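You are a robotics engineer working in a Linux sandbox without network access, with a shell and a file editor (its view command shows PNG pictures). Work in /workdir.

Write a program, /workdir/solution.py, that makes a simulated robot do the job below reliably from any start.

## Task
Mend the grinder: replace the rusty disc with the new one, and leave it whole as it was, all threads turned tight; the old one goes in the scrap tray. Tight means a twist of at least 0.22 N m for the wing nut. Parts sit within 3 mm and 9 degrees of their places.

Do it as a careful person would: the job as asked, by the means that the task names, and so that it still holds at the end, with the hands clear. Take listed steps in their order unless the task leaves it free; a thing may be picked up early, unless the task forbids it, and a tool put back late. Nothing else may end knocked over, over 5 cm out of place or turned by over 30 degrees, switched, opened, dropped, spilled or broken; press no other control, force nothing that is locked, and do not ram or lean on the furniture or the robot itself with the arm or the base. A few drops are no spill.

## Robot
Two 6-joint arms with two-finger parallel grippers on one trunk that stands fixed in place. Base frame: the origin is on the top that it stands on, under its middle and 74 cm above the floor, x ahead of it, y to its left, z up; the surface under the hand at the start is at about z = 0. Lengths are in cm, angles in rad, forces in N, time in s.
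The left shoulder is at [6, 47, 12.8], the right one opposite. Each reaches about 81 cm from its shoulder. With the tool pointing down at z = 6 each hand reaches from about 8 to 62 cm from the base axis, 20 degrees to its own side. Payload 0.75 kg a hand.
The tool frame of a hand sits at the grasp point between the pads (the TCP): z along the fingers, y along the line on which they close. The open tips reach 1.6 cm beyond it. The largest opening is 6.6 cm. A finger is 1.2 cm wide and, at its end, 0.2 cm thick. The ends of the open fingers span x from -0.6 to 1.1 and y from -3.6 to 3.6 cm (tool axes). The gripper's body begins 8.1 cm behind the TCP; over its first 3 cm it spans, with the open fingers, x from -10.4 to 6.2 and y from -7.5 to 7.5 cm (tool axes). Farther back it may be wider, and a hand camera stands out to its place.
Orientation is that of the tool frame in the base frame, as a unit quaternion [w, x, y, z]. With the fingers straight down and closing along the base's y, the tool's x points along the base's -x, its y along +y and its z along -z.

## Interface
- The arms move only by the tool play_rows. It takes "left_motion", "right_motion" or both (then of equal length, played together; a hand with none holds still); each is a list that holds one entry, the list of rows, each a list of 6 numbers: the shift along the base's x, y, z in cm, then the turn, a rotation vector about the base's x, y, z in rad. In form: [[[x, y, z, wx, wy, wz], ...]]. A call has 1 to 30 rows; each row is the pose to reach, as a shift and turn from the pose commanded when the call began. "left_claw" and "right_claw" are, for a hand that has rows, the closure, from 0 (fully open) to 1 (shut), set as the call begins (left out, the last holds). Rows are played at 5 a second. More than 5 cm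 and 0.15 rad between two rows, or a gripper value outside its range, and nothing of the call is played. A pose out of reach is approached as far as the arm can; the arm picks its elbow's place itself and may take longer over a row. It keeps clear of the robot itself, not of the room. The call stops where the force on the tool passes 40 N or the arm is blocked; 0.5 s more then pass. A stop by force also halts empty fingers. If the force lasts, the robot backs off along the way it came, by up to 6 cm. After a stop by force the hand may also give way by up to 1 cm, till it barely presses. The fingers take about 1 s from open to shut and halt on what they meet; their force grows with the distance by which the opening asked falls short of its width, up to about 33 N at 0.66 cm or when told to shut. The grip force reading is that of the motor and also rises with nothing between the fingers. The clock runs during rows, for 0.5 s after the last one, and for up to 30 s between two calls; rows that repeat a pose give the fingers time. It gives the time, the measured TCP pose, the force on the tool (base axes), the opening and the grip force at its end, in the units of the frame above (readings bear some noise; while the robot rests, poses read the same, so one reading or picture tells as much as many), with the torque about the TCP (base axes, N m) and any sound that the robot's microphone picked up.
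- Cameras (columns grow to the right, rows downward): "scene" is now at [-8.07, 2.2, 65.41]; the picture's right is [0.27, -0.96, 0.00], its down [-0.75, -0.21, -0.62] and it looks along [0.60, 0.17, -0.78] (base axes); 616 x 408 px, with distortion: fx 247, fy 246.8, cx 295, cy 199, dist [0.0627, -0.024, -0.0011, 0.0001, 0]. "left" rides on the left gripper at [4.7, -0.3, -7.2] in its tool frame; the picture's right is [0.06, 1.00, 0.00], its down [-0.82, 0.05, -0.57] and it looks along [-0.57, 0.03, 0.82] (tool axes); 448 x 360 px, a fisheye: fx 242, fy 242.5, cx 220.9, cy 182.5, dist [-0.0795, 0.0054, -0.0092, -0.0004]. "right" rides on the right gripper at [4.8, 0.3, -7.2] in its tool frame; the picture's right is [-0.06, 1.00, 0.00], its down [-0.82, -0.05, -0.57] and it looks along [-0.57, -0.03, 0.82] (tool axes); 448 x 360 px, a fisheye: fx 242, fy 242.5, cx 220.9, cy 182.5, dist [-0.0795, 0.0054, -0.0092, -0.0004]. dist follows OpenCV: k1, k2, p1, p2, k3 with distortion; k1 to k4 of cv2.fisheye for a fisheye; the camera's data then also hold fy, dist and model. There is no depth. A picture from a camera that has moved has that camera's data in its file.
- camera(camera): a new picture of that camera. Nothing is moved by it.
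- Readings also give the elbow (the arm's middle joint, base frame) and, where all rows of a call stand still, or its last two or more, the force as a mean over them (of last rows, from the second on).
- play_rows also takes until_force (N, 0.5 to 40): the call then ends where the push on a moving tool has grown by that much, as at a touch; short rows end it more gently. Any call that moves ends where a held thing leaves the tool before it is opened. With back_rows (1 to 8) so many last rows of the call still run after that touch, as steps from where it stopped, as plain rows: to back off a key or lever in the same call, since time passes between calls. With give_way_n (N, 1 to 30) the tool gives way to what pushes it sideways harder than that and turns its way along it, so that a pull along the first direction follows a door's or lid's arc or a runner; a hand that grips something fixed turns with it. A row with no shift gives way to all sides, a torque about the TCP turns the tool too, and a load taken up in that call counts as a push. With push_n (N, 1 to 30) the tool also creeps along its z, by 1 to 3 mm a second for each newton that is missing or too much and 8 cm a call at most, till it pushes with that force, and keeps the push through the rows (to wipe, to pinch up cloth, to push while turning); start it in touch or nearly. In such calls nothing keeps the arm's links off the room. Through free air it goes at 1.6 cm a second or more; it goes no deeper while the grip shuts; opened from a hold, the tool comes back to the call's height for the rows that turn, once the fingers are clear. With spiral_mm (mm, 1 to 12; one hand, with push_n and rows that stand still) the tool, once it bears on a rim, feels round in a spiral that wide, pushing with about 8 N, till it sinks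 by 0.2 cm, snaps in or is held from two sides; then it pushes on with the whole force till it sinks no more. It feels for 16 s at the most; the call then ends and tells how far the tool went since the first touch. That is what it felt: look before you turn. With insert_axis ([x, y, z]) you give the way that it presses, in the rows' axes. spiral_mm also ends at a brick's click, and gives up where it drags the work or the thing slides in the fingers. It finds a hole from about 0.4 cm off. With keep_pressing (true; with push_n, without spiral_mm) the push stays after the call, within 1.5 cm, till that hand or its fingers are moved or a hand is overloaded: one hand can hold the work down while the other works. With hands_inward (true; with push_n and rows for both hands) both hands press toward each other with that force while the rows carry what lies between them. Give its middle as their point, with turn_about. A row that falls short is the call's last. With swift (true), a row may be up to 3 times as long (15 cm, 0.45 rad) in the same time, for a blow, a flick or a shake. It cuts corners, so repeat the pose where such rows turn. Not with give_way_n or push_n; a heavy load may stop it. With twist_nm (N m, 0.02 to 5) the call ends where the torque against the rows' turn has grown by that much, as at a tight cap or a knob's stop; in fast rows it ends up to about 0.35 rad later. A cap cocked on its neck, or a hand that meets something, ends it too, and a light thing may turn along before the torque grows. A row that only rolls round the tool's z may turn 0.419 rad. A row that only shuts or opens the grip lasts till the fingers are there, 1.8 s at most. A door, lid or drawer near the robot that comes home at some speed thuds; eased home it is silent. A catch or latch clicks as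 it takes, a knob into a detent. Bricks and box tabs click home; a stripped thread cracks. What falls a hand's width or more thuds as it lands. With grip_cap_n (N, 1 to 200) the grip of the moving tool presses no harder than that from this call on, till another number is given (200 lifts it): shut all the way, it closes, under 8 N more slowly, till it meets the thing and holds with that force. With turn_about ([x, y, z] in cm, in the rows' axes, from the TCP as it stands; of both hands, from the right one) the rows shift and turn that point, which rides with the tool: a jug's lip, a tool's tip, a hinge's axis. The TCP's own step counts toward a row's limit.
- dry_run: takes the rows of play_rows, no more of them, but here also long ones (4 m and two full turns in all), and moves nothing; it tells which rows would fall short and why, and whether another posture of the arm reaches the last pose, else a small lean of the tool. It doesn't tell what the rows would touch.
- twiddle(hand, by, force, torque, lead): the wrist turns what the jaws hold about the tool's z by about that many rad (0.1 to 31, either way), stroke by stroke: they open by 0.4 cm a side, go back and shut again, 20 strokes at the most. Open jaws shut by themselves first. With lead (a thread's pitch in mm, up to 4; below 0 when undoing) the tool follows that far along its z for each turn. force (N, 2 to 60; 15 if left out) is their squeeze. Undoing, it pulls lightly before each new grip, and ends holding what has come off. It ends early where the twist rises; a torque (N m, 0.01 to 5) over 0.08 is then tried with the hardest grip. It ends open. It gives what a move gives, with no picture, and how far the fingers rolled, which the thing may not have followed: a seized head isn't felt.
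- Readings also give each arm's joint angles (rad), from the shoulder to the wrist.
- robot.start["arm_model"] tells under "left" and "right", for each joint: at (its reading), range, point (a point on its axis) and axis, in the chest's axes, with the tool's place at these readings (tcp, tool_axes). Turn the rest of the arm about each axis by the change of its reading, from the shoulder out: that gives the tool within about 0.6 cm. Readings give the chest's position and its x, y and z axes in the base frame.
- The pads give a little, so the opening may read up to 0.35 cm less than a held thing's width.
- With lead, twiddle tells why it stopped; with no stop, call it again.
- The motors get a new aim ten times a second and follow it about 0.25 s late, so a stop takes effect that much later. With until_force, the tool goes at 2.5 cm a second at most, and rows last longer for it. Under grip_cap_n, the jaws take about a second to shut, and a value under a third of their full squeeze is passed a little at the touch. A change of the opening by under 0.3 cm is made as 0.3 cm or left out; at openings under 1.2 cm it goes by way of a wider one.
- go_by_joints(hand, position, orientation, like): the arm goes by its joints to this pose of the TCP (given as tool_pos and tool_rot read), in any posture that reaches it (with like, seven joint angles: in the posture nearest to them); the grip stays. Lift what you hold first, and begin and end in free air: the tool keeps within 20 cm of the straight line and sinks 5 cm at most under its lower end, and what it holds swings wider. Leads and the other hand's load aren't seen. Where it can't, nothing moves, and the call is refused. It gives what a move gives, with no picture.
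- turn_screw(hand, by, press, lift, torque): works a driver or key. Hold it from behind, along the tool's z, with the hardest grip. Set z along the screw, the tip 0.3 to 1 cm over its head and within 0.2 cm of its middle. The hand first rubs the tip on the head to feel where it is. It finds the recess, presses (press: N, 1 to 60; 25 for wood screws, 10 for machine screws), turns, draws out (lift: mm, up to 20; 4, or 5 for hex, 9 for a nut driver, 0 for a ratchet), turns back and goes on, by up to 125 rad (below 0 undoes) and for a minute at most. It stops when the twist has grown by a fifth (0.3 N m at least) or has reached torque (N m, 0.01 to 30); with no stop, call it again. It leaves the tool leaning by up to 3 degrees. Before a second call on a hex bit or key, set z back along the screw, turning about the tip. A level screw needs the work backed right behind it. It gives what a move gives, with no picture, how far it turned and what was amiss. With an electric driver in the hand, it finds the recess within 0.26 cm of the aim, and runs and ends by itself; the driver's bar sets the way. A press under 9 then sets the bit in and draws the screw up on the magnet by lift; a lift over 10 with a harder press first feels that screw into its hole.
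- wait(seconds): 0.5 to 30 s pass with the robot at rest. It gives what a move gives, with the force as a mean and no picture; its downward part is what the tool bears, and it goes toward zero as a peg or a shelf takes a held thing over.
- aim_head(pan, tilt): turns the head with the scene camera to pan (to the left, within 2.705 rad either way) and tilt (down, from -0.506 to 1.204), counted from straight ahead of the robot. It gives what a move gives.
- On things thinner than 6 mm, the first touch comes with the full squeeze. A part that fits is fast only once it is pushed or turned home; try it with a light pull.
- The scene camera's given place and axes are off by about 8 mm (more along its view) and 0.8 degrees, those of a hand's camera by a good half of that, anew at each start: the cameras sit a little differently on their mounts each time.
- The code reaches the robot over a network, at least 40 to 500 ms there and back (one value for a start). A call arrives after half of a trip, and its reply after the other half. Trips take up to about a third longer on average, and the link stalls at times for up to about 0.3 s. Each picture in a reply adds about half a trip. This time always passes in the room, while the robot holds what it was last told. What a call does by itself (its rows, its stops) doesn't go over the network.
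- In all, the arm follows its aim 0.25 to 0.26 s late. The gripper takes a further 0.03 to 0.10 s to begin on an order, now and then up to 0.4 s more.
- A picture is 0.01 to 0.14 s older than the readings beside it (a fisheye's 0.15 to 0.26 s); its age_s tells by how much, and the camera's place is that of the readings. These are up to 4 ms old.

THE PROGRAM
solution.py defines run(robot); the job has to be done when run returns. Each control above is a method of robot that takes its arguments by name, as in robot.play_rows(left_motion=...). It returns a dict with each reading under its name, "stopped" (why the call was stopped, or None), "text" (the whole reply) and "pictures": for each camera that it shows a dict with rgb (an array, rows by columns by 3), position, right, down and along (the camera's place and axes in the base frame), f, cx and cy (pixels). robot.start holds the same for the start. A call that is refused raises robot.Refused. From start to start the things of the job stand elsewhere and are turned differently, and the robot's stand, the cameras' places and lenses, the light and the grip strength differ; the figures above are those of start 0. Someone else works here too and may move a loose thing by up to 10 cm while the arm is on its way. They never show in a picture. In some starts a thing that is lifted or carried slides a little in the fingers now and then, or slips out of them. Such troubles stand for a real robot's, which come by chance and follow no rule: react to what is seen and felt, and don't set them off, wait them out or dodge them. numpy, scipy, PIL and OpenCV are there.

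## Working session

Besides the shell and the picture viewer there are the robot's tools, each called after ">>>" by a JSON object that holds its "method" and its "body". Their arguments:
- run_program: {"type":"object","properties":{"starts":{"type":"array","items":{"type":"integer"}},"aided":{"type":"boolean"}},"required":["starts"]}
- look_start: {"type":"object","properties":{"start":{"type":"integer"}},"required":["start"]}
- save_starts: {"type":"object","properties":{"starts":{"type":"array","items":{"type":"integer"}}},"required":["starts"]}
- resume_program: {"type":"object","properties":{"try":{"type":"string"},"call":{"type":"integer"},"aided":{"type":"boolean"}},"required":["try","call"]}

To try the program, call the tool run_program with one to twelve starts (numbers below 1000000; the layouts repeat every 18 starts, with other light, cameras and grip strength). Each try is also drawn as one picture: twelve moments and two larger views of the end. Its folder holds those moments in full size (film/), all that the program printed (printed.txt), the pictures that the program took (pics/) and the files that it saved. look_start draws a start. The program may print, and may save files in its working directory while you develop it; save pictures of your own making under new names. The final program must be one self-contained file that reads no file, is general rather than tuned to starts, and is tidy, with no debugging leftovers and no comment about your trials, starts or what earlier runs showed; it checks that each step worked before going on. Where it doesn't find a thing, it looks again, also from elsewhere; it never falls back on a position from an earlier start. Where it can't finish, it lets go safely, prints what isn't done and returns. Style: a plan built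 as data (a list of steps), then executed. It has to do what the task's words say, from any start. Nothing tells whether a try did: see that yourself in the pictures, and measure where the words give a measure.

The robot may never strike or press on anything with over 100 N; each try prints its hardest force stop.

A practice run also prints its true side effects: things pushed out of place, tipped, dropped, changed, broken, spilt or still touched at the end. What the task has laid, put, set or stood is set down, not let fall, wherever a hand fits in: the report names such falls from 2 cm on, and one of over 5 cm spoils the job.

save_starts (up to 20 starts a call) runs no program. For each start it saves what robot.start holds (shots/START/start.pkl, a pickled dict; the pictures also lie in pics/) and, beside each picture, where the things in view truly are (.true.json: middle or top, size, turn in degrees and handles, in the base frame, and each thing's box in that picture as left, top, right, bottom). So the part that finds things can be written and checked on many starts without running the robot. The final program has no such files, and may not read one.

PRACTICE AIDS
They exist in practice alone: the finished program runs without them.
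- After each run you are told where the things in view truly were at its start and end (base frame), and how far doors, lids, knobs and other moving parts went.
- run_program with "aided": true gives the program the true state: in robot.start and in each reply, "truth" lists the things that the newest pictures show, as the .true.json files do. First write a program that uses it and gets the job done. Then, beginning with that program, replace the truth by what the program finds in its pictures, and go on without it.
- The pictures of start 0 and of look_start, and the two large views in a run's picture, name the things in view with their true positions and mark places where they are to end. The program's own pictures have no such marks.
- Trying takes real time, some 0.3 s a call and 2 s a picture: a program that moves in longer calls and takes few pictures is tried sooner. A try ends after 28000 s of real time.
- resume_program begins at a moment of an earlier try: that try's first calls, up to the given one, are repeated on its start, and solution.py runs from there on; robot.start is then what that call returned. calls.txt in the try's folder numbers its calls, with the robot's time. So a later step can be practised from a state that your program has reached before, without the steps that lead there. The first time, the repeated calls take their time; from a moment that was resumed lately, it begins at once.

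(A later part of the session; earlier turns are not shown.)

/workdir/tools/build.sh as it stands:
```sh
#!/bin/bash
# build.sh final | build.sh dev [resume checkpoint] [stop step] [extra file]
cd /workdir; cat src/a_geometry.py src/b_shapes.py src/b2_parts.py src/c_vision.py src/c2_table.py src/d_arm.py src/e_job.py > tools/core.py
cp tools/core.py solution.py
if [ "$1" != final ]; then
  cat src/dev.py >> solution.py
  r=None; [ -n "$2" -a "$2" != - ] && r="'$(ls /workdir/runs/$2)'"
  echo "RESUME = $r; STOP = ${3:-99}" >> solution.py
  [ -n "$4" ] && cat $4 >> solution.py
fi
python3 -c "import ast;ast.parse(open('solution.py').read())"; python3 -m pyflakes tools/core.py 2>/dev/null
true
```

>>> {"method": "run_program", "body": {"starts": [18,19,20,21,22,23]}}

```text
start 18: the program ran to its end; ended at 1091 s after 557 calls; force stops 0; side effects: none; picture: runs/028_start18/film.png
truly, at the start (base frame, cm): new disc middle [23.4, -28.4, 1.9], turned 97.0 degrees; brass collar middle [22.8, 1.0, 14.7], turned -90.0 degrees; red yoke middle [22.8, 1.0, 16.8], turned -90.0 degrees; wing nut middle [22.8, 7.2, 17.3], turned -90.0 degrees; wing nut middle [22.8, -5.2, 17.3], turned -90.0 degrees; rusty disc middle [22.8, 1.0, 13.2], turned -90.0 degrees; mill scrap top [28.2, 25.4, 0.4], turned -57.0 degrees; masa grinder middle [20.0, 1.0, 8.6], turned -90.0 degrees; scrap tray middle [28.2, 25.4, 1.1], turned -57.0 degrees; spares board middle [28.9, -25.1, 0.5], turned -88.0 degrees
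truly, at the end (base frame, cm): new disc middle [22.8, 1.0, 13.2], turned 179.0 degrees; brass collar middle [22.8, 1.1, 14.7], turned -90.0 degrees; red yoke middle [22.8, 0.9, 16.8], turned -90.0 degrees; wing nut middle [22.8, 7.2, 17.3], turned 62.0 degrees; wing nut middle [22.8, -5.2, 17.3], turned 15.0 degrees; rusty disc middle [28.1, 25.7, 1.4], turned 1.0 degrees; mill scrap top [28.2, 25.4, 0.4], turned -57.0 degrees; scrap tray middle [28.2, 25.4, 1.1], turned -57.0 degrees; spares board middle [28.9, -25.1, 0.5], turned -88.0 degrees; masa grinder leaflet middle [56.8, 38.2, 13.3], turned -83.0 degrees; masa grinder middle [20.0, 1.0, 8.6], turned -90.0 degrees; pink t-shirt middle [58.6, -37.6, 3.3], its own corners (two of the hem, then the upper outer ends) [[49.3, -39.8, 0.6], [57.9, -41.7, 0.2], [66.4, -44.7, 0.2], [54.7, -28.3, 0.1]], the middle of its top edge [67.5, -34.1, 1.5], 22% lying open
lay_aside right nut: the right arm was stopped: stopped in row 10 (right hand): the held thing left the tool; the commanded pose is now the measured one
The left nut is tight at 0.34 N m.
The right nut is tight at 0.37 N m.
The grinder is mended.

start 19: the program ran to its end; ended at 1079 s after 543 calls; force stops 0; side effects: none; picture: runs/028_start19/film.png
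truly, at the start (base frame, cm): new disc middle [21.1, -21.4, 1.7], turned -79.0 degrees; brass collar middle [22.8, 1.0, 14.7], turned -90.0 degrees; red yoke middle [22.8, 1.0, 16.8], turned -90.0 degrees; wing nut middle [22.8, 7.2, 17.3], turned -90.0 degrees; wing nut middle [22.8, -5.2, 17.3], turned -90.0 degrees; rusty disc middle [22.8, 1.0, 13.2], turned -90.0 degrees; mill scrap top [33.5, 27.0, 0.4], turned -77.0 degrees; masa grinder middle [20.0, 1.0, 8.6], turned -90.0 degrees; scrap tray middle [33.5, 27.0, 1.1], turned -77.0 degrees; spares board middle [29.0, -27.9, 0.5], turned -83.0 degrees
truly, at the end (base frame, cm): new disc middle [22.9, 0.9, 13.2], turned -1.0 degrees; brass collar middle [22.9, 0.9, 14.7], turned -105.0 degrees; red yoke middle [23.0, 0.8, 16.8], turned -91.0 degrees; wing nut middle [23.0, 7.1, 17.3], turned 54.0 degrees; wing nut middle [22.8, -5.3, 17.3], turned -160.0 degrees; rusty disc middle [33.5, 27.1, 1.4], turned 0.0 degrees; mill scrap top [33.5, 27.0, 0.4], turned -77.0 degrees; spares board middle [29.0, -27.9, 0.5], turned -83.0 degrees; scrap tray middle [33.5, 27.0, 1.1], turned -77.0 degrees; masa grinder leaflet middle [56.9, 39.7, 13.3], turned -97.0 degrees; masa grinder middle [20.1, 0.9, 8.6], turned -91.0 degrees; pink t-shirt middle [58.6, -37.6, 3.3], its own corners (two of the hem, then the upper outer ends) [[49.3, -39.8, 0.6], [57.9, -41.7, 0.2], [66.4, -44.7, 0.2], [54.7, -28.3, 0.1]], the middle of its top edge [67.5, -34.1, 1.5], 22% lying open
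The left nut is tight at 0.36 N m.
The right nut is tight at 0.40 N m.
The grinder is mended.

start 20: the program ran to its end; ended at 1130 s after 535 calls; force stops 0; side effects: none; picture: runs/028_start20/film.png
truly, at the start (base frame, cm): new disc middle [28.3, -20.7, 1.9], turned 169.0 degrees; brass collar middle [22.8, 1.0, 14.7], turned -90.0 degrees; red yoke middle [22.8, 1.0, 16.8], turned -90.0 degrees; wing nut middle [22.8, 7.2, 17.3], turned -90.0 degrees; wing nut middle [22.8, -5.2, 17.3], turned -90.0 degrees; rusty disc middle [22.8, 1.0, 13.2], turned -90.0 degrees; mill scrap top [36.0, 30.2, 0.4], turned -55.0 degrees; masa grinder middle [20.0, 1.0, 8.6], turned -90.0 degrees; spares board middle [34.8, -21.2, 0.5], turned -104.0 degrees; scrap tray middle [36.0, 30.2, 1.1], turned -55.0 degrees; masa grinder leaflet middle [59.6, 41.3, 13.3], turned -90.0 degrees
truly, at the end (base frame, cm): new disc middle [22.8, 1.0, 13.2], turned -90.0 degrees; brass collar middle [22.9, 1.0, 14.7], turned -90.0 degrees; red yoke middle [22.8, 1.0, 16.8], turned -90.0 degrees; wing nut middle [22.8, 7.2, 17.3], turned 58.0 degrees; wing nut middle [22.8, -5.2, 17.3], turned -162.0 degrees; rusty disc middle [35.9, 30.3, 1.4], turned -1.0 degrees; mill scrap top [36.0, 30.2, 0.4], turned -55.0 degrees; scrap tray middle [36.0, 30.2, 1.1], turned -55.0 degrees; spares board middle [34.8, -21.2, 0.5], turned -104.0 degrees; masa grinder middle [20.0, 1.0, 8.6], turned -90.0 degrees; masa grinder leaflet middle [59.6, 41.3, 13.3], turned -90.0 degrees; pink t-shirt middle [58.6, -37.6, 3.3], its own corners (two of the hem, then the upper outer ends) [[49.3, -39.8, 0.6], [57.9, -41.7, 0.2], [66.4, -44.7, 0.2], [54.7, -28.3, 0.1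]], the middle of its top edge [67.5, -34.1, 1.5], 22% lying open
The left nut is tight at 0.46 N m.
The right nut is tight at 0.34 N m.
The grinder is mended.

start 21: the program ran to its end; ended at 718 s after 276 calls; force stops 0; side effects: none; picture: runs/028_start21/film.png
truly, at the start (base frame, cm): new disc middle [18.9, -29.7, 1.7], turned -59.0 degrees; brass collar middle [22.8, 1.0, 14.7], turned -90.0 degrees; red yoke middle [22.8, 1.0, 16.8], turned -90.0 degrees; wing nut middle [22.8, 7.2, 17.3], turned -90.0 degrees; wing nut middle [22.8, -5.2, 17.3], turned -90.0 degrees; rusty disc middle [22.8, 1.0, 13.2], turned -90.0 degrees; mill scrap top [26.4, 34.2, 0.4], turned -123.0 degrees; masa grinder middle [20.0, 1.0, 8.6], turned -90.0 degrees; spares board middle [27.0, -26.5, 0.5], turned -89.0 degrees; scrap tray middle [26.4, 34.2, 1.1], turned -123.0 degrees; masa grinder leaflet middle [56.4, 38.5, 13.3], turned -93.0 degrees
truly, at the end (base frame, cm): new disc middle [18.9, -29.7, 1.7], turned -59.0 degrees; brass collar middle [21.2, 0.1, 14.7], turned -102.0 degrees; red yoke middle [12.8, 5.3, 1.5], turned 87.0 degrees; wing nut middle [28.8, 17.3, 1.0], turned -22.0 degrees; wing nut middle [29.0, -15.2, 1.0], turned -22.0 degrees; rusty disc middle [21.2, 0.1, 13.2], turned -102.0 degrees; mill scrap top [26.4, 34.2, 0.4], turned -123.0 degrees; scrap tray middle [26.4, 34.2, 1.1], turned -123.0 degrees; spares board middle [27.0, -26.5, 0.5], turned -89.0 degrees; masa grinder leaflet middle [56.4, 38.5, 13.3], turned -93.0 degrees; masa grinder middle [18.4, 0.7, 8.6], turned -102.0 degrees; pink t-shirt middle [58.6, -37.6, 3.3], its own corners (two of the hem, then the upper outer ends) [[49.3,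 -39.8, 0.6], [57.9, -41.7, 0.2], [66.4, -44.7, 0.2], [54.7, -28.3, 0.1]], the middle of its top edge [67.5, -34.1, 1.5], 22% lying open
lay_aside red yoke: the left arm was stopped: stopped in row 4 (left hand): the held thing left the tool; the commanded pose is now the measured one
lay_aside red yoke: something holds the left arm back
lay_aside red yoke: the hand cannot get at the red yoke
lay_aside red yoke: something holds the left arm back
lay_aside red yoke: the red yoke is no longer where it was
lay_aside red yoke: something holds the left arm back
lay_aside red yoke: the red yoke is no longer where it was
lay_aside red yoke: something holds the left arm back
Not done: lay_aside red yoke; lay_aside brass collar; scrap rusty disc; fit new disc; fit brass collar; fit red yoke; screw_on left nut; screw_on right nut; check_scrap rusty disc; withdraw

start 22: the program ran to its end; ended at 1085 s after 573 calls; force stops 0; side effects: none; picture: runs/028_start22/film.png
truly, at the start (base frame, cm): new disc middle [35.2, -21.0, 1.7], turned 50.0 degrees; brass collar middle [22.8, 1.0, 14.7], turned -90.0 degrees; red yoke middle [22.8, 1.0, 16.8], turned -90.0 degrees; wing nut middle [22.8, 7.2, 17.3], turned -90.0 degrees; wing nut middle [22.8, -5.2, 17.3], turned -90.0 degrees; rusty disc middle [22.8, 1.0, 13.2], turned -90.0 degrees; mill scrap top [24.5, 24.3, 0.4], turned -104.0 degrees; masa grinder middle [20.0, 1.0, 8.6], turned -90.0 degrees; scrap tray middle [24.5, 24.3, 1.1], turned -104.0 degrees; spares board middle [31.5, -28.1, 0.5], turned -98.0 degrees; masa grinder leaflet middle [53.9, 37.3, 13.3], turned -102.0 degrees
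truly, at the end (base frame, cm): new disc middle [22.8, 1.0, 13.2], turned -179.0 degrees; brass collar middle [22.8, 0.9, 14.7], turned -89.0 degrees; red yoke middle [22.7, 1.1, 16.8], turned -90.0 degrees; wing nut middle [22.8, 7.2, 17.3], turned 58.0 degrees; wing nut middle [22.8, -5.2, 17.3], turned -162.0 degrees; rusty disc middle [24.6, 24.4, 1.4], turned -1.0 degrees; mill scrap top [24.5, 24.3, 0.4], turned -104.0 degrees; scrap tray middle [24.5, 24.3, 1.1], turned -104.0 degrees; spares board middle [31.5, -28.1, 0.5], turned -98.0 degrees; masa grinder leaflet middle [53.9, 37.3, 13.3], turned -102.0 degrees; masa grinder middle [20.0, 1.0, 8.6], turned -90.0 degrees
fit new disc: the new disc has shifted in the jaws
The left nut is tight at 0.42 N m.
screw_on right nut: the right nut is no longer where it was
The right nut is tight at 0.33 N m.
The grinder is mended.

start 23: the program ran to its end; ended at 1151 s after 551 calls; force stops 0; side effects: none; picture: runs/028_start23/film.png
truly, at the start (base frame, cm): new disc middle [22.7, -28.0, 1.9], turned 30.0 degrees; brass collar middle [22.8, 1.0, 14.7], turned -90.0 degrees; red yoke middle [22.8, 1.0, 16.8], turned -90.0 degrees; wing nut middle [22.8, 7.2, 17.3], turned -90.0 degrees; wing nut middle [22.8, -5.2, 17.3], turned -90.0 degrees; rusty disc middle [22.8, 1.0, 13.2], turned -90.0 degrees; mill scrap top [27.9, 32.6, 0.4], turned -95.0 degrees; masa grinder middle [20.0, 1.0, 8.6], turned -90.0 degrees; spares board middle [29.6, -26.2, 0.5], turned -92.0 degrees; scrap tray middle [27.9, 32.6, 1.1], turned -95.0 degrees
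truly, at the end (base frame, cm): new disc middle [22.8, 1.0, 13.2], turned 91.0 degrees; brass collar middle [22.8, 0.9, 14.7], turned -90.0 degrees; red yoke middle [22.9, 1.0, 16.8], turned -90.0 degrees; wing nut middle [22.8, 7.2, 17.3], turned 66.0 degrees; wing nut middle [22.8, -5.2, 17.3], turned -160.0 degrees; rusty disc middle [27.8, 32.7, 1.4], turned -5.0 degrees; mill scrap top [27.9, 32.6, 0.4], turned -95.0 degrees; scrap tray middle [27.9, 32.6, 1.1], turned -95.0 degrees; spares board middle [29.6, -26.2, 0.5], turned -92.0 degrees; masa grinder middle [20.0, 1.0, 8.6], turned -90.0 degrees; masa grinder leaflet middle [60.1, 38.9, 13.3], turned -89.0 degrees; pink t-shirt middle [58.6, -37.6, 3.3], its own corners (two of the hem, then the upper outer ends) [[49.3, -39.8, 0.6], [57.9, -41.7, 0.2], [66.4, -44.7, 0.2], [54.7, -28.3, 0.1]], the middle of its top edge [67.5, -34.1, 1.5], 22% lying open
The left nut is tight at 0.35 N m.
The right nut is tight at 0.35 N m.
The grinder is mended.
```

View /workdir/runs/028_start21/film.png

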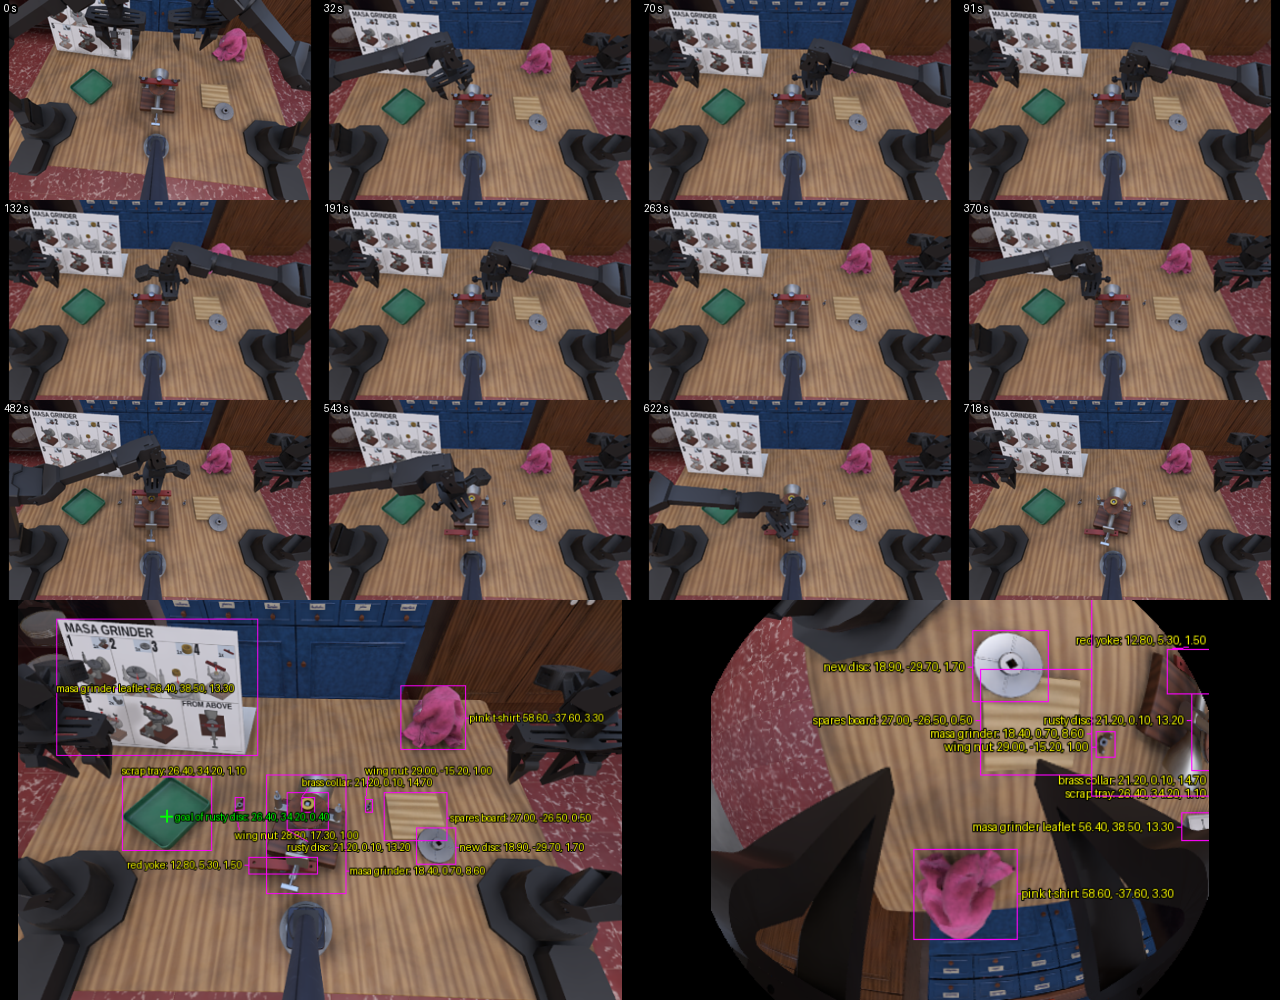

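```bash
cd /workdir && ls runs/028_start21 runs/028_start21/pics | head -80; sed -n 170,280p runs/028_start21/calls.txt | cut -c1-200
```

```text
runs/028_start21:
calls.txt
film
film.png
pics
printed.txt
solution.py

runs/028_start21/pics:
000_left.json
000_left.png
000_right.json
000_right.png
000_scene.json
000_scene.png
005_scene.json
005_scene.png
006_scene.json
006_scene.png
010_left.json
010_left.png
013_left.json
013_left.png
016_left.json
016_left.png
022_right.json
022_right.png
025_right.json
025_right.png
028_right.json
028_right.png
033_right.json
033_right.png
036_right.json
036_right.png
124_scene.json
124_scene.png
128_right.json
128_right.png
134_right.json
134_right.png
141_left.json
141_left.png
143_left.json
143_left.png
217_scene.json
217_scene.png
221_left.json
221_left.png
227_left.json
227_left.png
232_left.json
232_left.png
235_left.json
235_left.png
241_scene.json
241_scene.png
249_left.json
249_left.png
253_scene.json
253_scene.png
256_right.json
256_right.png
260_left.json
260_left.png
264_left.json
264_left.png
274_left.json
274_left.png
277_scene.json
277_scene.png
280_right.json
280_right.png
284_left.json
284_left.png
288_left.json
288_left.png
297_left.json
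297_left.png
301_left.json
170 413.6 s play_rows
171 415.3 s play_rows
172 418.6 s play_rows
173 420.4 s play_rows
174 423.6 s play_rows
175 425.5 s play_rows
176 426.8 s play_rows
177 430.0 s play_rows
178 430.5 s camera
179 433.4 s play_rows
180 439.2 s play_rows
181 442.9 s play_rows
182 443.4 s camera
183 447.1 s play_rows
184 449.1 s play_rows
185 450.9 s play_rows
186 453.5 s play_rows
187 454.0 s camera
188 455.8 s play_rows
189 459.2 s play_rows
190 464.0 s play_rows
191 466.4 s play_rows
192 466.9 s camera
193 469.6 s play_rows
194 471.6 s play_rows
195 472.0 s camera
196 474.8 s play_rows
197 476.9 s play_rows
198 478.5 s play_rows
199 481.9 s play_rows
200 482.5 s camera
201 485.6 s play_rows
202 491.1 s play_rows
203 493.1 s play_rows
204 494.3 s play_rows
205 496.1 s play_rows
206 499.2 s play_rows
207 502.5 s play_rows
208 503.0 s camera
209 509.8 s play_rows
210 513.9 s play_rows
211 514.4 s camera
212 519.7 s play_rows
213 523.1 s play_rows
214 523.6 s camera
215 530.3 s play_rows
216 534.9 s play_rows
217 538.6 s play_rows
218 539.1 s camera
219 543.2 s play_rows
220 546.5 s play_rows
221 547.0 s camera
222 550.1 s play_rows
223 551.3 s play_rows
224 558.4 s play_rows
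225 559.8 s play_rows
226 563.1 s play_rows
227 566.2 s play_rows
228 569.5 s play_rows
229 572.8 s play_rows
230 573.2 s camera
231 583.0 s play_rows
232 589.0 s play_rows
233 589.5 s camera
234 594.9 s play_rows
235 598.1 s play_rows
236 598.6 s camera
237 605.6 s play_rows
238 610.2 s play_rows
239 613.8 s play_rows
240 614.3 s camera
241 618.3 s play_rows
242 621.5 s play_rows
243 622.0 s camera
244 628.1 s play_rows
245 631.3 s play_rows
246 637.4 s play_rows
247 638.5 s play_rows
248 641.9 s play_rows
249 644.7 s play_rows
250 646.9 s play_rows
251 650.2 s play_rows
252 650.8 s camera
253 653.6 s play_rows
254 657.1 s play_rows
255 657.7 s camera
256 659.5 s play_rows
257 662.9 s play_rows
258 664.2 s play_rows
259 671.2 s play_rows
260 672.3 s play_rows
261 675.7 s play_rows
262 678.5 s play_rows
263 680.7 s play_rows
264 683.9 s play_rows
265 684.5 s camera
266 687.4 s play_rows
267 690.5 s play_rows
268 691.1 s camera
269 692.9 s play_rows
270 696.1 s play_rows
271 697.6 s play_rows
272 704.5 s play_rows
273 705.6 s play_rows
274 709.1 s play_rows
275 712.0 s play_rows
276 718.0 s play_rows
```

```bash
cd /workdir && tools/build.sh dev
```

```text
(no output)
```

>>> {"method": "run_program", "body": {"starts": [21,24,25,26,27,28,29,30,31,32,33,34], "aided": true}}

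```text
start 21: the program ran to its end; ended at 1328 s after 563 calls; force stops 0; side effects: none; picture: runs/029_start21/film.png
truly, at the start (base frame, cm): new disc middle [18.9, -29.7, 1.7], turned -59.0 degrees; brass collar middle [22.8, 1.0, 14.7], turned -90.0 degrees; red yoke middle [22.8, 1.0, 16.8], turned -90.0 degrees; wing nut middle [22.8, 7.2, 17.3], turned -90.0 degrees; wing nut middle [22.8, -5.2, 17.3], turned -90.0 degrees; rusty disc middle [22.8, 1.0, 13.2], turned -90.0 degrees; mill scrap top [26.4, 34.2, 0.4], turned -123.0 degrees; masa grinder middle [20.0, 1.0, 8.6], turned -90.0 degrees; spares board middle [27.0, -26.5, 0.5], turned -89.0 degrees; scrap tray middle [26.4, 34.2, 1.1], turned -123.0 degrees; masa grinder leaflet middle [56.4, 38.5, 13.3], turned -93.0 degrees
truly, at the end (base frame, cm): new disc middle [22.9, 0.9, 13.2], turned -2.0 degrees; brass collar middle [23.0, 0.9, 14.7], turned -69.0 degrees; red yoke middle [23.0, 0.8, 16.8], turned -91.0 degrees; wing nut middle [23.1, 7.1, 17.3], turned 66.0 degrees; wing nut middle [22.8, -5.3, 17.3], turned -137.0 degrees; rusty disc middle [26.5, 34.4, 1.4], turned 8.0 degrees; mill scrap top [26.4, 34.2, 0.4], turned -123.0 degrees; scrap tray middle [26.4, 34.2, 1.1], turned -123.0 degrees; spares board middle [27.0, -26.5, 0.5], turned -89.0 degrees; masa grinder leaflet middle [56.4, 38.5, 13.3], turned -93.0 degrees; masa grinder middle [20.1, 0.9, 8.6], turned -91.0 degrees; pink t-shirt middle [58.6, -37.6, 3.3], its own corners (two of the hem, then the upper outer ends) [[49.3, -39.8, 0.6], [57.9, -41.7, 0.2], [66.4, -44.7, 0.2], [54.7, -28.3, 0.1]], the middle of its top edge [67.5, -34.1, 1.5], 22% lying open
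lay_aside brass collar: the right arm was stopped: stopped in row 7 (right hand): the held thing left the tool; the commanded pose is now the measured one
The left nut is tight at 0.33 N m.
The right nut is tight at 0.35 N m.
done 1327.2

start 24: the program ran to its end; ended at 1116 s after 543 calls; force stops 0; side effects: none; picture: runs/029_start24/film.png
truly, at the start (base frame, cm): new disc middle [21.1, -28.4, 1.8], turned 31.0 degrees; brass collar middle [22.8, 1.0, 14.7], turned -90.0 degrees; red yoke middle [22.8, 1.0, 16.8], turned -90.0 degrees; wing nut middle [22.8, 7.2, 17.3], turned -90.0 degrees; wing nut middle [22.8, -5.2, 17.3], turned -90.0 degrees; rusty disc middle [22.8, 1.0, 13.2], turned -90.0 degrees; mill scrap top [25.9, 25.3, 0.4], turned -101.0 degrees; masa grinder middle [20.0, 1.0, 8.6], turned -90.0 degrees; spares board middle [27.0, -20.9, 0.5], turned -81.0 degrees; scrap tray middle [25.9, 25.3, 1.1], turned -101.0 degrees
truly, at the end (base frame, cm): new disc middle [22.8, 0.9, 13.2], turned 90.0 degrees; brass collar middle [22.9, 0.9, 14.7], turned -101.0 degrees; red yoke middle [22.8, 0.9, 16.8], turned -90.0 degrees; wing nut middle [22.9, 7.1, 17.3], turned 55.0 degrees; wing nut middle [22.8, -5.3, 17.3], turned 41.0 degrees; rusty disc middle [25.9, 25.3, 1.4], turned -1.0 degrees; mill scrap top [25.9, 25.3, 0.4], turned -101.0 degrees; scrap tray middle [25.9, 25.3, 1.1], turned -101.0 degrees; spares board middle [27.0, -20.9, 0.5], turned -81.0 degrees; masa grinder leaflet middle [57.1, 39.6, 13.3], turned -92.0 degrees; masa grinder middle [20.0, 1.0, 8.6], turned -90.0 degrees; pink t-shirt middle [58.6, -37.6, 3.3], its own corners (two of the hem, then the upper outer ends) [[49.3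, -39.8, 0.6], [57.9, -41.7, 0.2], [66.4, -44.7, 0.2], [54.7, -28.3, 0.1]], the middle of its top edge [67.5, -34.1, 1.5], 22% lying open
The left nut is tight at 0.39 N m.
The right nut is tight at 0.40 N m.
done 1115.7

start 25: the program ran to its end; ended at 1225 s after 616 calls; force stops 0; side effects: none; picture: runs/029_start25/film.png
truly, at the start (base frame, cm): new disc middle [33.4, -32.1, 1.0], turned -132.0 degrees; brass collar middle [22.8, 1.0, 14.7], turned -90.0 degrees; red yoke middle [22.8, 1.0, 16.8], turned -90.0 degrees; wing nut middle [22.8, 7.2, 17.3], turned -90.0 degrees; wing nut middle [22.8, -5.2, 17.3], turned -90.0 degrees; rusty disc middle [22.8, 1.0, 13.2], turned -90.0 degrees; mill scrap top [25.5, 23.8, 0.4], turned -78.0 degrees; masa grinder middle [20.0, 1.0, 8.6], turned -90.0 degrees; spares board middle [26.4, -18.9, 0.5], turned -116.0 degrees; scrap tray middle [25.5, 23.8, 1.1], turned -78.0 degrees; masa grinder leaflet middle [52.7, 39.4, 13.3], turned -91.0 degrees
truly, at the end (base frame, cm): new disc middle [22.8, 1.0, 13.2], turned 1.0 degrees; brass collar middle [22.9, 1.1, 14.7], turned 2.0 degrees; red yoke middle [22.8, 0.9, 16.8], turned -90.0 degrees; wing nut middle [22.8, 7.2, 17.3], turned 61.0 degrees; wing nut middle [22.8, -5.2, 17.3], turned -162.0 degrees; rusty disc middle [25.7, 23.9, 1.4], turned -92.0 degrees; mill scrap top [25.5, 23.8, 0.4], turned -78.0 degrees; scrap tray middle [25.5, 23.8, 1.1], turned -78.0 degrees; spares board middle [26.4, -18.9, 0.5], turned -116.0 degrees; masa grinder leaflet middle [52.7, 39.4, 13.3], turned -91.0 degrees; masa grinder middle [20.0, 1.0, 8.6], turned -90.0 degrees; pink t-shirt middle [58.6, -37.6, 3.3], its own corners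 (two of the hem, then the upper outer ends) [[49.3, -39.8, 0.6], [57.9, -41.7, 0.2], [66.4, -44.7, 0.2], [54.7, -28.3, 0.1]], the middle of its top edge [67.5, -34.1, 1.5], 22% lying open
lay_aside right nut: the right arm was stopped: stopped in row 10 (right hand): the held thing left the tool; the commanded pose is now the measured one
lay_aside brass collar: the brass collar did not come up
scrap rusty disc: the left arm was stopped: stopped in row 7 (left hand): the held thing left the tool; the commanded pose is now the measured one
The left nut is tight at 0.36 N m.
The right nut is tight at 0.35 N m.
done 1224.7

start 26: the program ran to its end; ended at 1130 s after 565 calls; force stops 0; side effects: none; picture: runs/029_start26/film.png
truly, at the start (base frame, cm): new disc middle [29.4, -32.4, 1.9], turned 79.0 degrees; brass collar middle [22.8, 1.0, 14.7], turned -90.0 degrees; red yoke middle [22.8, 1.0, 16.8], turned -90.0 degrees; wing nut middle [22.8, 7.2, 17.3], turned -90.0 degrees; wing nut middle [22.8, -5.2, 17.3], turned -90.0 degrees; rusty disc middle [22.8, 1.0, 13.2], turned -90.0 degrees; mill scrap top [26.4, 29.6, 0.4], turned -69.0 degrees; masa grinder middle [20.0, 1.0, 8.6], turned -90.0 degrees; spares board middle [31.3, -24.7, 0.5], turned -67.0 degrees; scrap tray middle [26.4, 29.6, 1.1], turned -69.0 degrees; masa grinder leaflet middle [53.0, 37.7, 13.3], turned -97.0 degrees
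truly, at the end (base frame, cm): new disc middle [22.8, 1.0, 13.2], turned -179.0 degrees; brass collar middle [22.8, 0.9, 14.7], turned -90.0 degrees; red yoke middle [22.8, 1.1, 16.8], turned -90.0 degrees; wing nut middle [22.8, 7.2, 17.3], turned 66.0 degrees; wing nut middle [22.8, -5.2, 17.3], turned 18.0 degrees; rusty disc middle [26.3, 29.7, 1.4], turned 3.0 degrees; mill scrap top [26.4, 29.6, 0.4], turned -69.0 degrees; scrap tray middle [26.4, 29.6, 1.1], turned -69.0 degrees; spares board middle [31.3, -24.7, 0.5], turned -67.0 degrees; masa grinder leaflet middle [53.0, 37.7, 13.3], turned -97.0 degrees; masa grinder middle [20.0, 1.0, 8.6], turned -90.0 degrees; pink t-shirt middle [58.6, -37.6, 3.3], its own corners (two of the hem, then the upper outer ends) [[49.3, -39.8, 0.6], [57.9, -41.7, 0.2], [66.4, -44.7, 0.2], [54.7, -28.3, 0.1]], the middle of its top edge [67.5, -34.1, 1.5], 22% lying open
The left nut is tight at 0.35 N m.
The right nut is tight at 0.33 N m.
done 1129.7

start 27: the program ran to its end; ended at 1015 s after 511 calls; force stops 0; side effects: none; picture: runs/029_start27/film.png
truly, at the start (base frame, cm): new disc middle [35.0, -28.9, 1.9], turned -103.0 degrees; brass collar middle [22.8, 1.0, 14.7], turned -90.0 degrees; red yoke middle [22.8, 1.0, 16.8], turned -90.0 degrees; wing nut middle [22.8, 7.2, 17.3], turned -90.0 degrees; wing nut middle [22.8, -5.2, 17.3], turned -90.0 degrees; rusty disc middle [22.8, 1.0, 13.2], turned -90.0 degrees; mill scrap top [27.2, 32.2, 0.4], turned -82.0 degrees; masa grinder middle [20.0, 1.0, 8.6], turned -90.0 degrees; spares board middle [29.2, -23.2, 0.5], turned -94.0 degrees; scrap tray middle [27.2, 32.2, 1.1], turned -82.0 degrees; masa grinder leaflet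 middle [53.8, 39.6, 13.3], turned -93.0 degrees
truly, at the end (base frame, cm): new disc middle [22.8, 1.0, 13.2], turned 1.0 degrees; brass collar middle [22.8, 0.9, 14.7], turned -90.0 degrees; red yoke middle [22.9, 1.0, 16.8], turned -90.0 degrees; wing nut middle [22.8, 7.2, 17.3], turned 65.0 degrees; wing nut middle [22.8, -5.2, 17.3], turned -164.0 degrees; rusty disc middle [27.2, 32.4, 1.4], turned 0.0 degrees; mill scrap top [27.2, 32.2, 0.4], turned -82.0 degrees; scrap tray middle [27.2, 32.2, 1.1], turned -82.0 degrees; spares board middle [29.2, -23.2, 0.5], turned -94.0 degrees; masa grinder leaflet middle [53.8, 39.6, 13.3], turned -93.0 degrees; masa grinder middle [20.0, 1.0, 8.6], turned -90.0 degrees; pink t-shirt middle [58.6, -37.6, 3.3], its own corners (two of the hem, then the upper outer ends) [[49.3, -39.8, 0.6], [57.9, -41.7, 0.2], [66.4, -44.7, 0.2], [54.7, -28.3, 0.1]], the middle of its top edge [67.5, -34.1, 1.5], 22% lying open
The left nut is tight at 0.35 N m.
The right nut is tight at 0.36 N m.
done 1015.1

start 28: the program ran to its end; ended at 1096 s after 554 calls; force stops 0; side effects: none; picture: runs/029_start28/film.png
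truly, at the start (base frame, cm): new disc middle [31.2, -28.2, 1.9], turned 124.0 degrees; brass collar middle [22.8, 1.0, 14.7], turned -90.0 degrees; red yoke middle [22.8, 1.0, 16.8], turned -90.0 degrees; wing nut middle [22.8, 7.2, 17.3], turned -90.0 degrees; wing nut middle [22.8, -5.2, 17.3], turned -90.0 degrees; rusty disc middle [22.8, 1.0, 13.2], turned -90.0 degrees; mill scrap top [25.3, 29.1, 0.4], turned -120.0 degrees; masa grinder middle [20.0, 1.0, 8.6], turned -90.0 degrees; spares board middle [30.5, -21.4, 0.5], turned -107.0 degrees; scrap tray middle [25.3, 29.1, 1.1], turned -120.0 degrees; masa grinder leaflet middle [52.5, 39.6, 13.3], turned -80.0 degrees
truly, at the end (base frame, cm): new disc middle [22.9, 0.9, 13.2], turned 180.0 degrees; brass collar middle [23.0, 1.0, 14.7], turned -91.0 degrees; red yoke middle [23.0, 0.8, 16.8], turned -91.0 degrees; wing nut middle [23.0, 7.1, 17.3], turned 67.0 degrees; wing nut middle [22.8, -5.3, 17.3], turned -161.0 degrees; rusty disc middle [25.5, 29.2, 1.4], turned 0.0 degrees; mill scrap top [25.3, 29.1, 0.4], turned -120.0 degrees; scrap tray middle [25.3, 29.1, 1.1], turned -120.0 degrees; spares board middle [30.5, -21.4, 0.5], turned -107.0 degrees; masa grinder leaflet middle [52.5, 39.6, 13.3], turned -80.0 degrees; masa grinder middle [20.1, 0.9, 8.6], turned -91.0 degrees; pink t-shirt middle [58.6, -37.6, 3.3], its own corners (two of the hem, then the upper outer ends) [[49.3, -39.8, 0.6], [57.9, -41.7, 0.2], [66.4, -44.7, 0.2], [54.7, -28.3, 0.1]], the middle of its top edge [67.5, -34.1, 1.5], 22% lying open
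The left nut is tight at 0.34 N m.
The right nut is tight at 0.38 N m.
done 1096.2

start 29: the program ran to its end; ended at 1064 s after 538 calls; force stops 0; side effects: none; picture: runs/029_start29/film.png
truly, at the start (base frame, cm): new disc middle [30.7, -32.4, 1.8], turned 4.0 degrees; brass collar middle [22.8, 1.0, 14.7], turned -90.0 degrees; red yoke middle [22.8, 1.0, 16.8], turned -90.0 degrees; wing nut middle [22.8, 7.2, 17.3], turned -90.0 degrees; wing nut middle [22.8, -5.2, 17.3], turned -90.0 degrees; rusty disc middle [22.8, 1.0, 13.2], turned -90.0 degrees; mill scrap top [25.0, 25.6, 0.4], turned -97.0 degrees; masa grinder middle [20.0, 1.0, 8.6], turned -90.0 degrees; scrap tray middle [25.0, 25.6, 1.1], turned -97.0 degrees; spares board middle [25.1, -26.1, 0.5], turned -78.0 degrees; masa grinder leaflet middle [52.9, 38.5, 13.3], turned -106.0 degrees
truly, at the end (base frame, cm): new disc middle [22.8, 1.0, 13.2], turned 90.0 degrees; brass collar middle [22.9, 1.1, 14.7], turned -90.0 degrees; red yoke middle [22.8, 1.1, 16.8], turned -90.0 degrees; wing nut middle [22.8, 7.2, 17.3], turned 63.0 degrees; wing nut middle [22.9, -5.2, 17.3], turned -161.0 degrees; rusty disc middle [25.1, 25.7, 1.4], turned 0.0 degrees; mill scrap top [25.0, 25.6, 0.4], turned -97.0 degrees; spares board middle [25.1, -26.1, 0.5], turned -78.0 degrees; scrap tray middle [25.0, 25.6, 1.1], turned -97.0 degrees; masa grinder leaflet middle [52.9, 38.5, 13.3], turned -106.0 degrees; masa grinder middle [20.0, 1.0, 8.6], turned -90.0 degrees; pink t-shirt middle [58.6, -37.6, 3.3], its own corners (two of the hem, then the upper outer ends) [[49.3, -39.8, 0.6], [57.9, -41.7, 0.2], [66.4, -44.7, 0.2], [54.7, -28.3, 0.1]], the middle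 of its top edge [67.5, -34.1, 1.5], 22% lying open
The left nut is tight at 0.42 N m.
The right nut is tight at 0.39 N m.
done 1064.0

start 30: the program ran to its end; ended at 710 s after 367 calls; force stops 3, the hardest at 46 N; side effects: none; picture: runs/029_start30/film.png
truly, at the start (base frame, cm): new disc middle [34.6, -30.8, 1.9], turned 107.0 degrees; brass collar middle [22.8, 1.0, 14.7], turned -90.0 degrees; red yoke middle [22.8, 1.0, 16.8], turned -90.0 degrees; wing nut middle [22.8, 7.2, 17.3], turned -90.0 degrees; wing nut middle [22.8, -5.2, 17.3], turned -90.0 degrees; rusty disc middle [22.8, 1.0, 13.2], turned -90.0 degrees; mill scrap top [27.3, 31.2, 0.4], turned -106.0 degrees; masa grinder middle [20.0, 1.0, 8.6], turned -90.0 degrees; spares board middle [33.4, -26.0, 0.5], turned -119.0 degrees; scrap tray middle [27.3, 31.2, 1.1], turned -106.0 degrees
truly, at the end (base frame, cm): new disc middle [22.8, 1.0, 13.2], turned -179.0 degrees; brass collar middle [33.5, -12.7, 1.3], turned 169.0 degrees; red yoke middle [12.9, 17.2, 1.5], turned 0.0 degrees; wing nut middle [26.7, 18.4, 1.0], turned -22.0 degrees; wing nut middle [25.1, -17.5, 1.0], turned -22.0 degrees; rusty disc middle [27.2, 31.3, 1.4], turned -90.0 degrees; mill scrap top [27.3, 31.2, 0.4], turned -106.0 degrees; scrap tray middle [27.3, 31.2, 1.1], turned -106.0 degrees; spares board middle [33.4, -26.1, 0.5], turned -119.0 degrees; masa grinder leaflet middle [58.0, 39.5, 13.3], turned -89.0 degrees; masa grinder middle [20.0, 1.0, 8.6], turned -90.0 degrees; pink t-shirt middle [58.6, -37.6, 3.3], its own corners (two of the hem, then the upper outer ends) [[49.3, -39.8, 0.6], [57.9, -41.7, 0.2], [66.4, -44.7, 0.2], [54.7, -28.3, 0.1]],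 the middle of its top edge [67.5, -34.1, 1.5], 22% lying open
scrap rusty disc: the rusty disc did not come up
scrap rusty disc: the left arm was stopped: stopped in row 4 (left hand): the held thing left the tool; the commanded pose is now the measured one
fit brass collar: the right arm was stopped: stopped in row 7 (right hand): the held thing left the tool; the commanded pose is now the measured one
fit brass collar: the right arm was stopped: stopped in row 7 (right hand): the force on the tool passed its limit at 46 N (the readings are from after the stop); the commanded pose is now the measured one
fit brass collar: the hand cannot get at the brass collar
fit brass collar: the hand cannot get at the brass collar
fit brass collar: the hand cannot get at the brass collar
fit brass collar: the right arm was stopped: stopped in row 6 (right hand): the force on the tool passed its limit at 40 N (the readings are from after the stop); the commanded pose is now the measured one
fit brass collar: the right arm was stopped: stopped in row 6 (right hand): the force on the tool passed its limit at 40 N (the readings are from after the stop); the commanded pose is now the measured one
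fit brass collar: the hand cannot get at the brass collar
FAILED fit brass collar

start 31: the program ran to its end; ended at 1244 s after 519 calls; force stops 0; side effects: none; picture: runs/029_start31/film.png
truly, at the start (base frame, cm): new disc middle [20.4, -18.3, 1.0], turned 154.0 degrees; brass collar middle [22.8, 1.0, 14.7], turned -90.0 degrees; red yoke middle [22.8, 1.0, 16.8], turned -90.0 degrees; wing nut middle [22.8, 7.2, 17.3], turned -90.0 degrees; wing nut middle [22.8, -5.2, 17.3], turned -90.0 degrees; rusty disc middle [22.8, 1.0, 13.2], turned -90.0 degrees; mill scrap top [25.6, 31.2, 0.4], turned -104.0 degrees; masa grinder middle [20.0, 1.0, 8.6], turned -90.0 degrees; spares board middle [34.2, -20.4, 0.5], turned -67.0 degrees; scrap tray middle [25.6, 31.2, 1.1], turned -104.0 degrees; masa grinder leaflet middle [53.0, 37.6, 13.3], turned -105.0 degrees
truly, at the end (base frame, cm): new disc middle [22.8, 1.0, 13.2], turned -89.0 degrees; brass collar middle [22.8, 1.0, 14.7], turned -90.0 degrees; red yoke middle [22.8, 0.9, 16.8], turned -90.0 degrees; wing nut middle [22.8, 7.2, 17.3], turned 63.0 degrees; wing nut middle [22.8, -5.2, 17.3], turned -164.0 degrees; rusty disc middle [25.6, 31.3, 1.4], turned 0.0 degrees; mill scrap top [25.6, 31.2, 0.4], turned -104.0 degrees; scrap tray middle [25.6, 31.2, 1.1], turned -104.0 degrees; spares board middle [34.2, -20.4, 0.5], turned -67.0 degrees; masa grinder leaflet middle [53.0, 37.6, 13.3], turned -105.0 degrees; masa grinder middle [20.0, 1.0, 8.6], turned -90.0 degrees; pink t-shirt middle [58.6, -37.6, 3.3], its own corners (two of the hem, then the upper outer ends) [[49.3, -39.8, 0.6], [57.9, -41.7, 0.2], [66.4, -44.7, 0.2], [54.7, -28.3, 0.1]], the middle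 of its top edge [67.5, -34.1, 1.5], 22% lying open
The left nut is tight at 0.36 N m.
The right nut is tight at 0.37 N m.
done 1243.3

start 32: the program ran to its end; ended at 1025 s after 518 calls; force stops 0; side effects: none; picture: runs/029_start32/film.png
truly, at the start (base frame, cm): new disc middle [23.6, -18.7, 1.9], turned 42.0 degrees; brass collar middle [22.8, 1.0, 14.7], turned -90.0 degrees; red yoke middle [22.8, 1.0, 16.8], turned -90.0 degrees; wing nut middle [22.8, 7.2, 17.3], turned -90.0 degrees; wing nut middle [22.8, -5.2, 17.3], turned -90.0 degrees; rusty disc middle [22.8, 1.0, 13.2], turned -90.0 degrees; mill scrap top [28.5, 34.0, 0.4], turned -114.0 degrees; masa grinder middle [20.0, 1.0, 8.6], turned -90.0 degrees; spares board middle [30.1, -20.2, 0.5], turned -80.0 degrees; scrap tray middle [28.5, 34.0, 1.1], turned -114.0 degrees; masa grinder leaflet middle [55.8, 38.8, 13.3], turned -94.0 degrees
truly, at the end (base frame, cm): new disc middle [22.8, 1.0, 13.2], turned 91.0 degrees; brass collar middle [22.8, 1.0, 14.7], turned -90.0 degrees; red yoke middle [22.8, 1.0, 16.8], turned -90.0 degrees; wing nut middle [22.8, 7.2, 17.3], turned 62.0 degrees; wing nut middle [22.8, -5.2, 17.3], turned -158.0 degrees; rusty disc middle [28.6, 34.0, 1.4], turned 1.0 degrees; mill scrap top [28.5, 34.0, 0.4], turned -114.0 degrees; scrap tray middle [28.5, 34.0, 1.1], turned -114.0 degrees; spares board middle [30.1, -20.2, 0.5], turned -80.0 degrees; masa grinder leaflet middle [55.8, 38.8, 13.3], turned -94.0 degrees; masa grinder middle [20.0, 1.0, 8.6], turned -90.0 degrees; pink t-shirt middle [58.6, -37.6, 3.3], its own corners (two of the hem, then the upper outer ends) [[49.3, -39.8, 0.6], [57.9, -41.7, 0.2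], [66.4, -44.7, 0.2], [54.7, -28.3, 0.1]], the middle of its top edge [67.5, -34.1, 1.5], 22% lying open
The left nut is tight at 0.37 N m.
The right nut is tight at 0.37 N m.
done 1024.5

start 33: the program ran to its end; ended at 1110 s after 523 calls; force stops 0; side effects: none; picture: runs/029_start33/film.png
truly, at the start (base frame, cm): new disc middle [28.3, -18.9, 1.9], turned -30.0 degrees; brass collar middle [22.8, 1.0, 14.7], turned -90.0 degrees; red yoke middle [22.8, 1.0, 16.8], turned -90.0 degrees; wing nut middle [22.8, 7.2, 17.3], turned -90.0 degrees; wing nut middle [22.8, -5.2, 17.3], turned -90.0 degrees; rusty disc middle [22.8, 1.0, 13.2], turned -90.0 degrees; mill scrap top [26.7, 28.7, 0.4], turned -83.0 degrees; masa grinder middle [20.0, 1.0, 8.6], turned -90.0 degrees; spares board middle [30.6, -24.4, 0.5], turned -66.0 degrees; scrap tray middle [26.7, 28.7, 1.1], turned -83.0 degrees; masa grinder leaflet middle [53.3, 39.2, 13.3], turned -75.0 degrees
truly, at the end (base frame, cm): new disc middle [22.8, 1.0, 13.2], turned 90.0 degrees; brass collar middle [22.8, 0.9, 14.7], turned -90.0 degrees; red yoke middle [22.8, 0.9, 16.8], turned -90.0 degrees; wing nut middle [22.8, 7.2, 17.3], turned 67.0 degrees; wing nut middle [22.8, -5.2, 17.3], turned 24.0 degrees; rusty disc middle [26.7, 28.8, 1.4], turned 1.0 degrees; mill scrap top [26.7, 28.7, 0.4], turned -83.0 degrees; scrap tray middle [26.7, 28.7, 1.1], turned -83.0 degrees; spares board middle [30.6, -24.4, 0.5], turned -66.0 degrees; masa grinder leaflet middle [53.3, 39.2, 13.3], turned -75.0 degrees; masa grinder middle [20.0, 1.0, 8.6], turned -90.0 degrees; pink t-shirt middle [58.6, -37.6, 3.3], its own corners (two of the hem, then the upper outer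 ends) [[49.3, -39.8, 0.6], [57.9, -41.7, 0.2], [66.4, -44.7, 0.2], [54.7, -28.3, 0.1]], the middle of its top edge [67.5, -34.1, 1.5], 22% lying open
The left nut is tight at 0.34 N m.
The right nut is tight at 0.36 N m.
done 1109.6

start 34: the program ran to its end; ended at 1360 s after 613 calls; force stops 0; side effects: none; picture: runs/029_start34/film.png
truly, at the start (base frame, cm): new disc middle [24.3, -32.2, 1.7], turned -19.0 degrees; brass collar middle [22.8, 1.0, 14.7], turned -90.0 degrees; red yoke middle [22.8, 1.0, 16.8], turned -90.0 degrees; wing nut middle [22.8, 7.2, 17.3], turned -90.0 degrees; wing nut middle [22.8, -5.2, 17.3], turned -90.0 degrees; rusty disc middle [22.8, 1.0, 13.2], turned -90.0 degrees; mill scrap top [26.4, 20.0, 0.4], turned -93.0 degrees; masa grinder middle [20.0, 1.0, 8.6], turned -90.0 degrees; scrap tray middle [26.4, 20.0, 1.1], turned -93.0 degrees; spares board middle [31.0, -26.4, 0.5], turned -78.0 degrees
truly, at the end (base frame, cm): new disc middle [22.8, 1.0, 13.2], turned 90.0 degrees; brass collar middle [22.9, 1.0, 14.7], turned -91.0 degrees; red yoke middle [22.8, 1.1, 16.8], turned -90.0 degrees; wing nut middle [22.9, 7.2, 17.3], turned -131.0 degrees; wing nut middle [22.8, -5.2, 17.3], turned -154.0 degrees; rusty disc middle [26.7, 20.0, 1.4], turned -1.0 degrees; mill scrap top [26.4, 20.0, 0.4], turned -93.0 degrees; spares board middle [31.0, -26.4, 0.5], turned -78.0 degrees; scrap tray middle [26.4, 20.0, 1.1], turned -93.0 degrees; masa grinder leaflet middle [54.6, 38.7, 13.3], turned -92.0 degrees; masa grinder middle [20.0, 1.0, 8.6], turned -90.0 degrees; pink t-shirt middle [58.6, -37.6, 3.3], its own corners (two of the hem, then the upper outer ends) [[49.3, -39.8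, 0.6], [57.9, -41.7, 0.2], [66.4, -44.7, 0.2], [54.7, -28.3, 0.1]], the middle of its top edge [67.5, -34.1, 1.5], 22% lying open
lay_aside right nut: the right arm was stopped: stopped in row 13 (right hand): the held thing left the tool; the commanded pose is now the measured one
screw_on left nut: the jaws slipped off the left nut
The left nut is tight at 0.37 N m.
The right nut is tight at 0.34 N m.
done 1359.4
```

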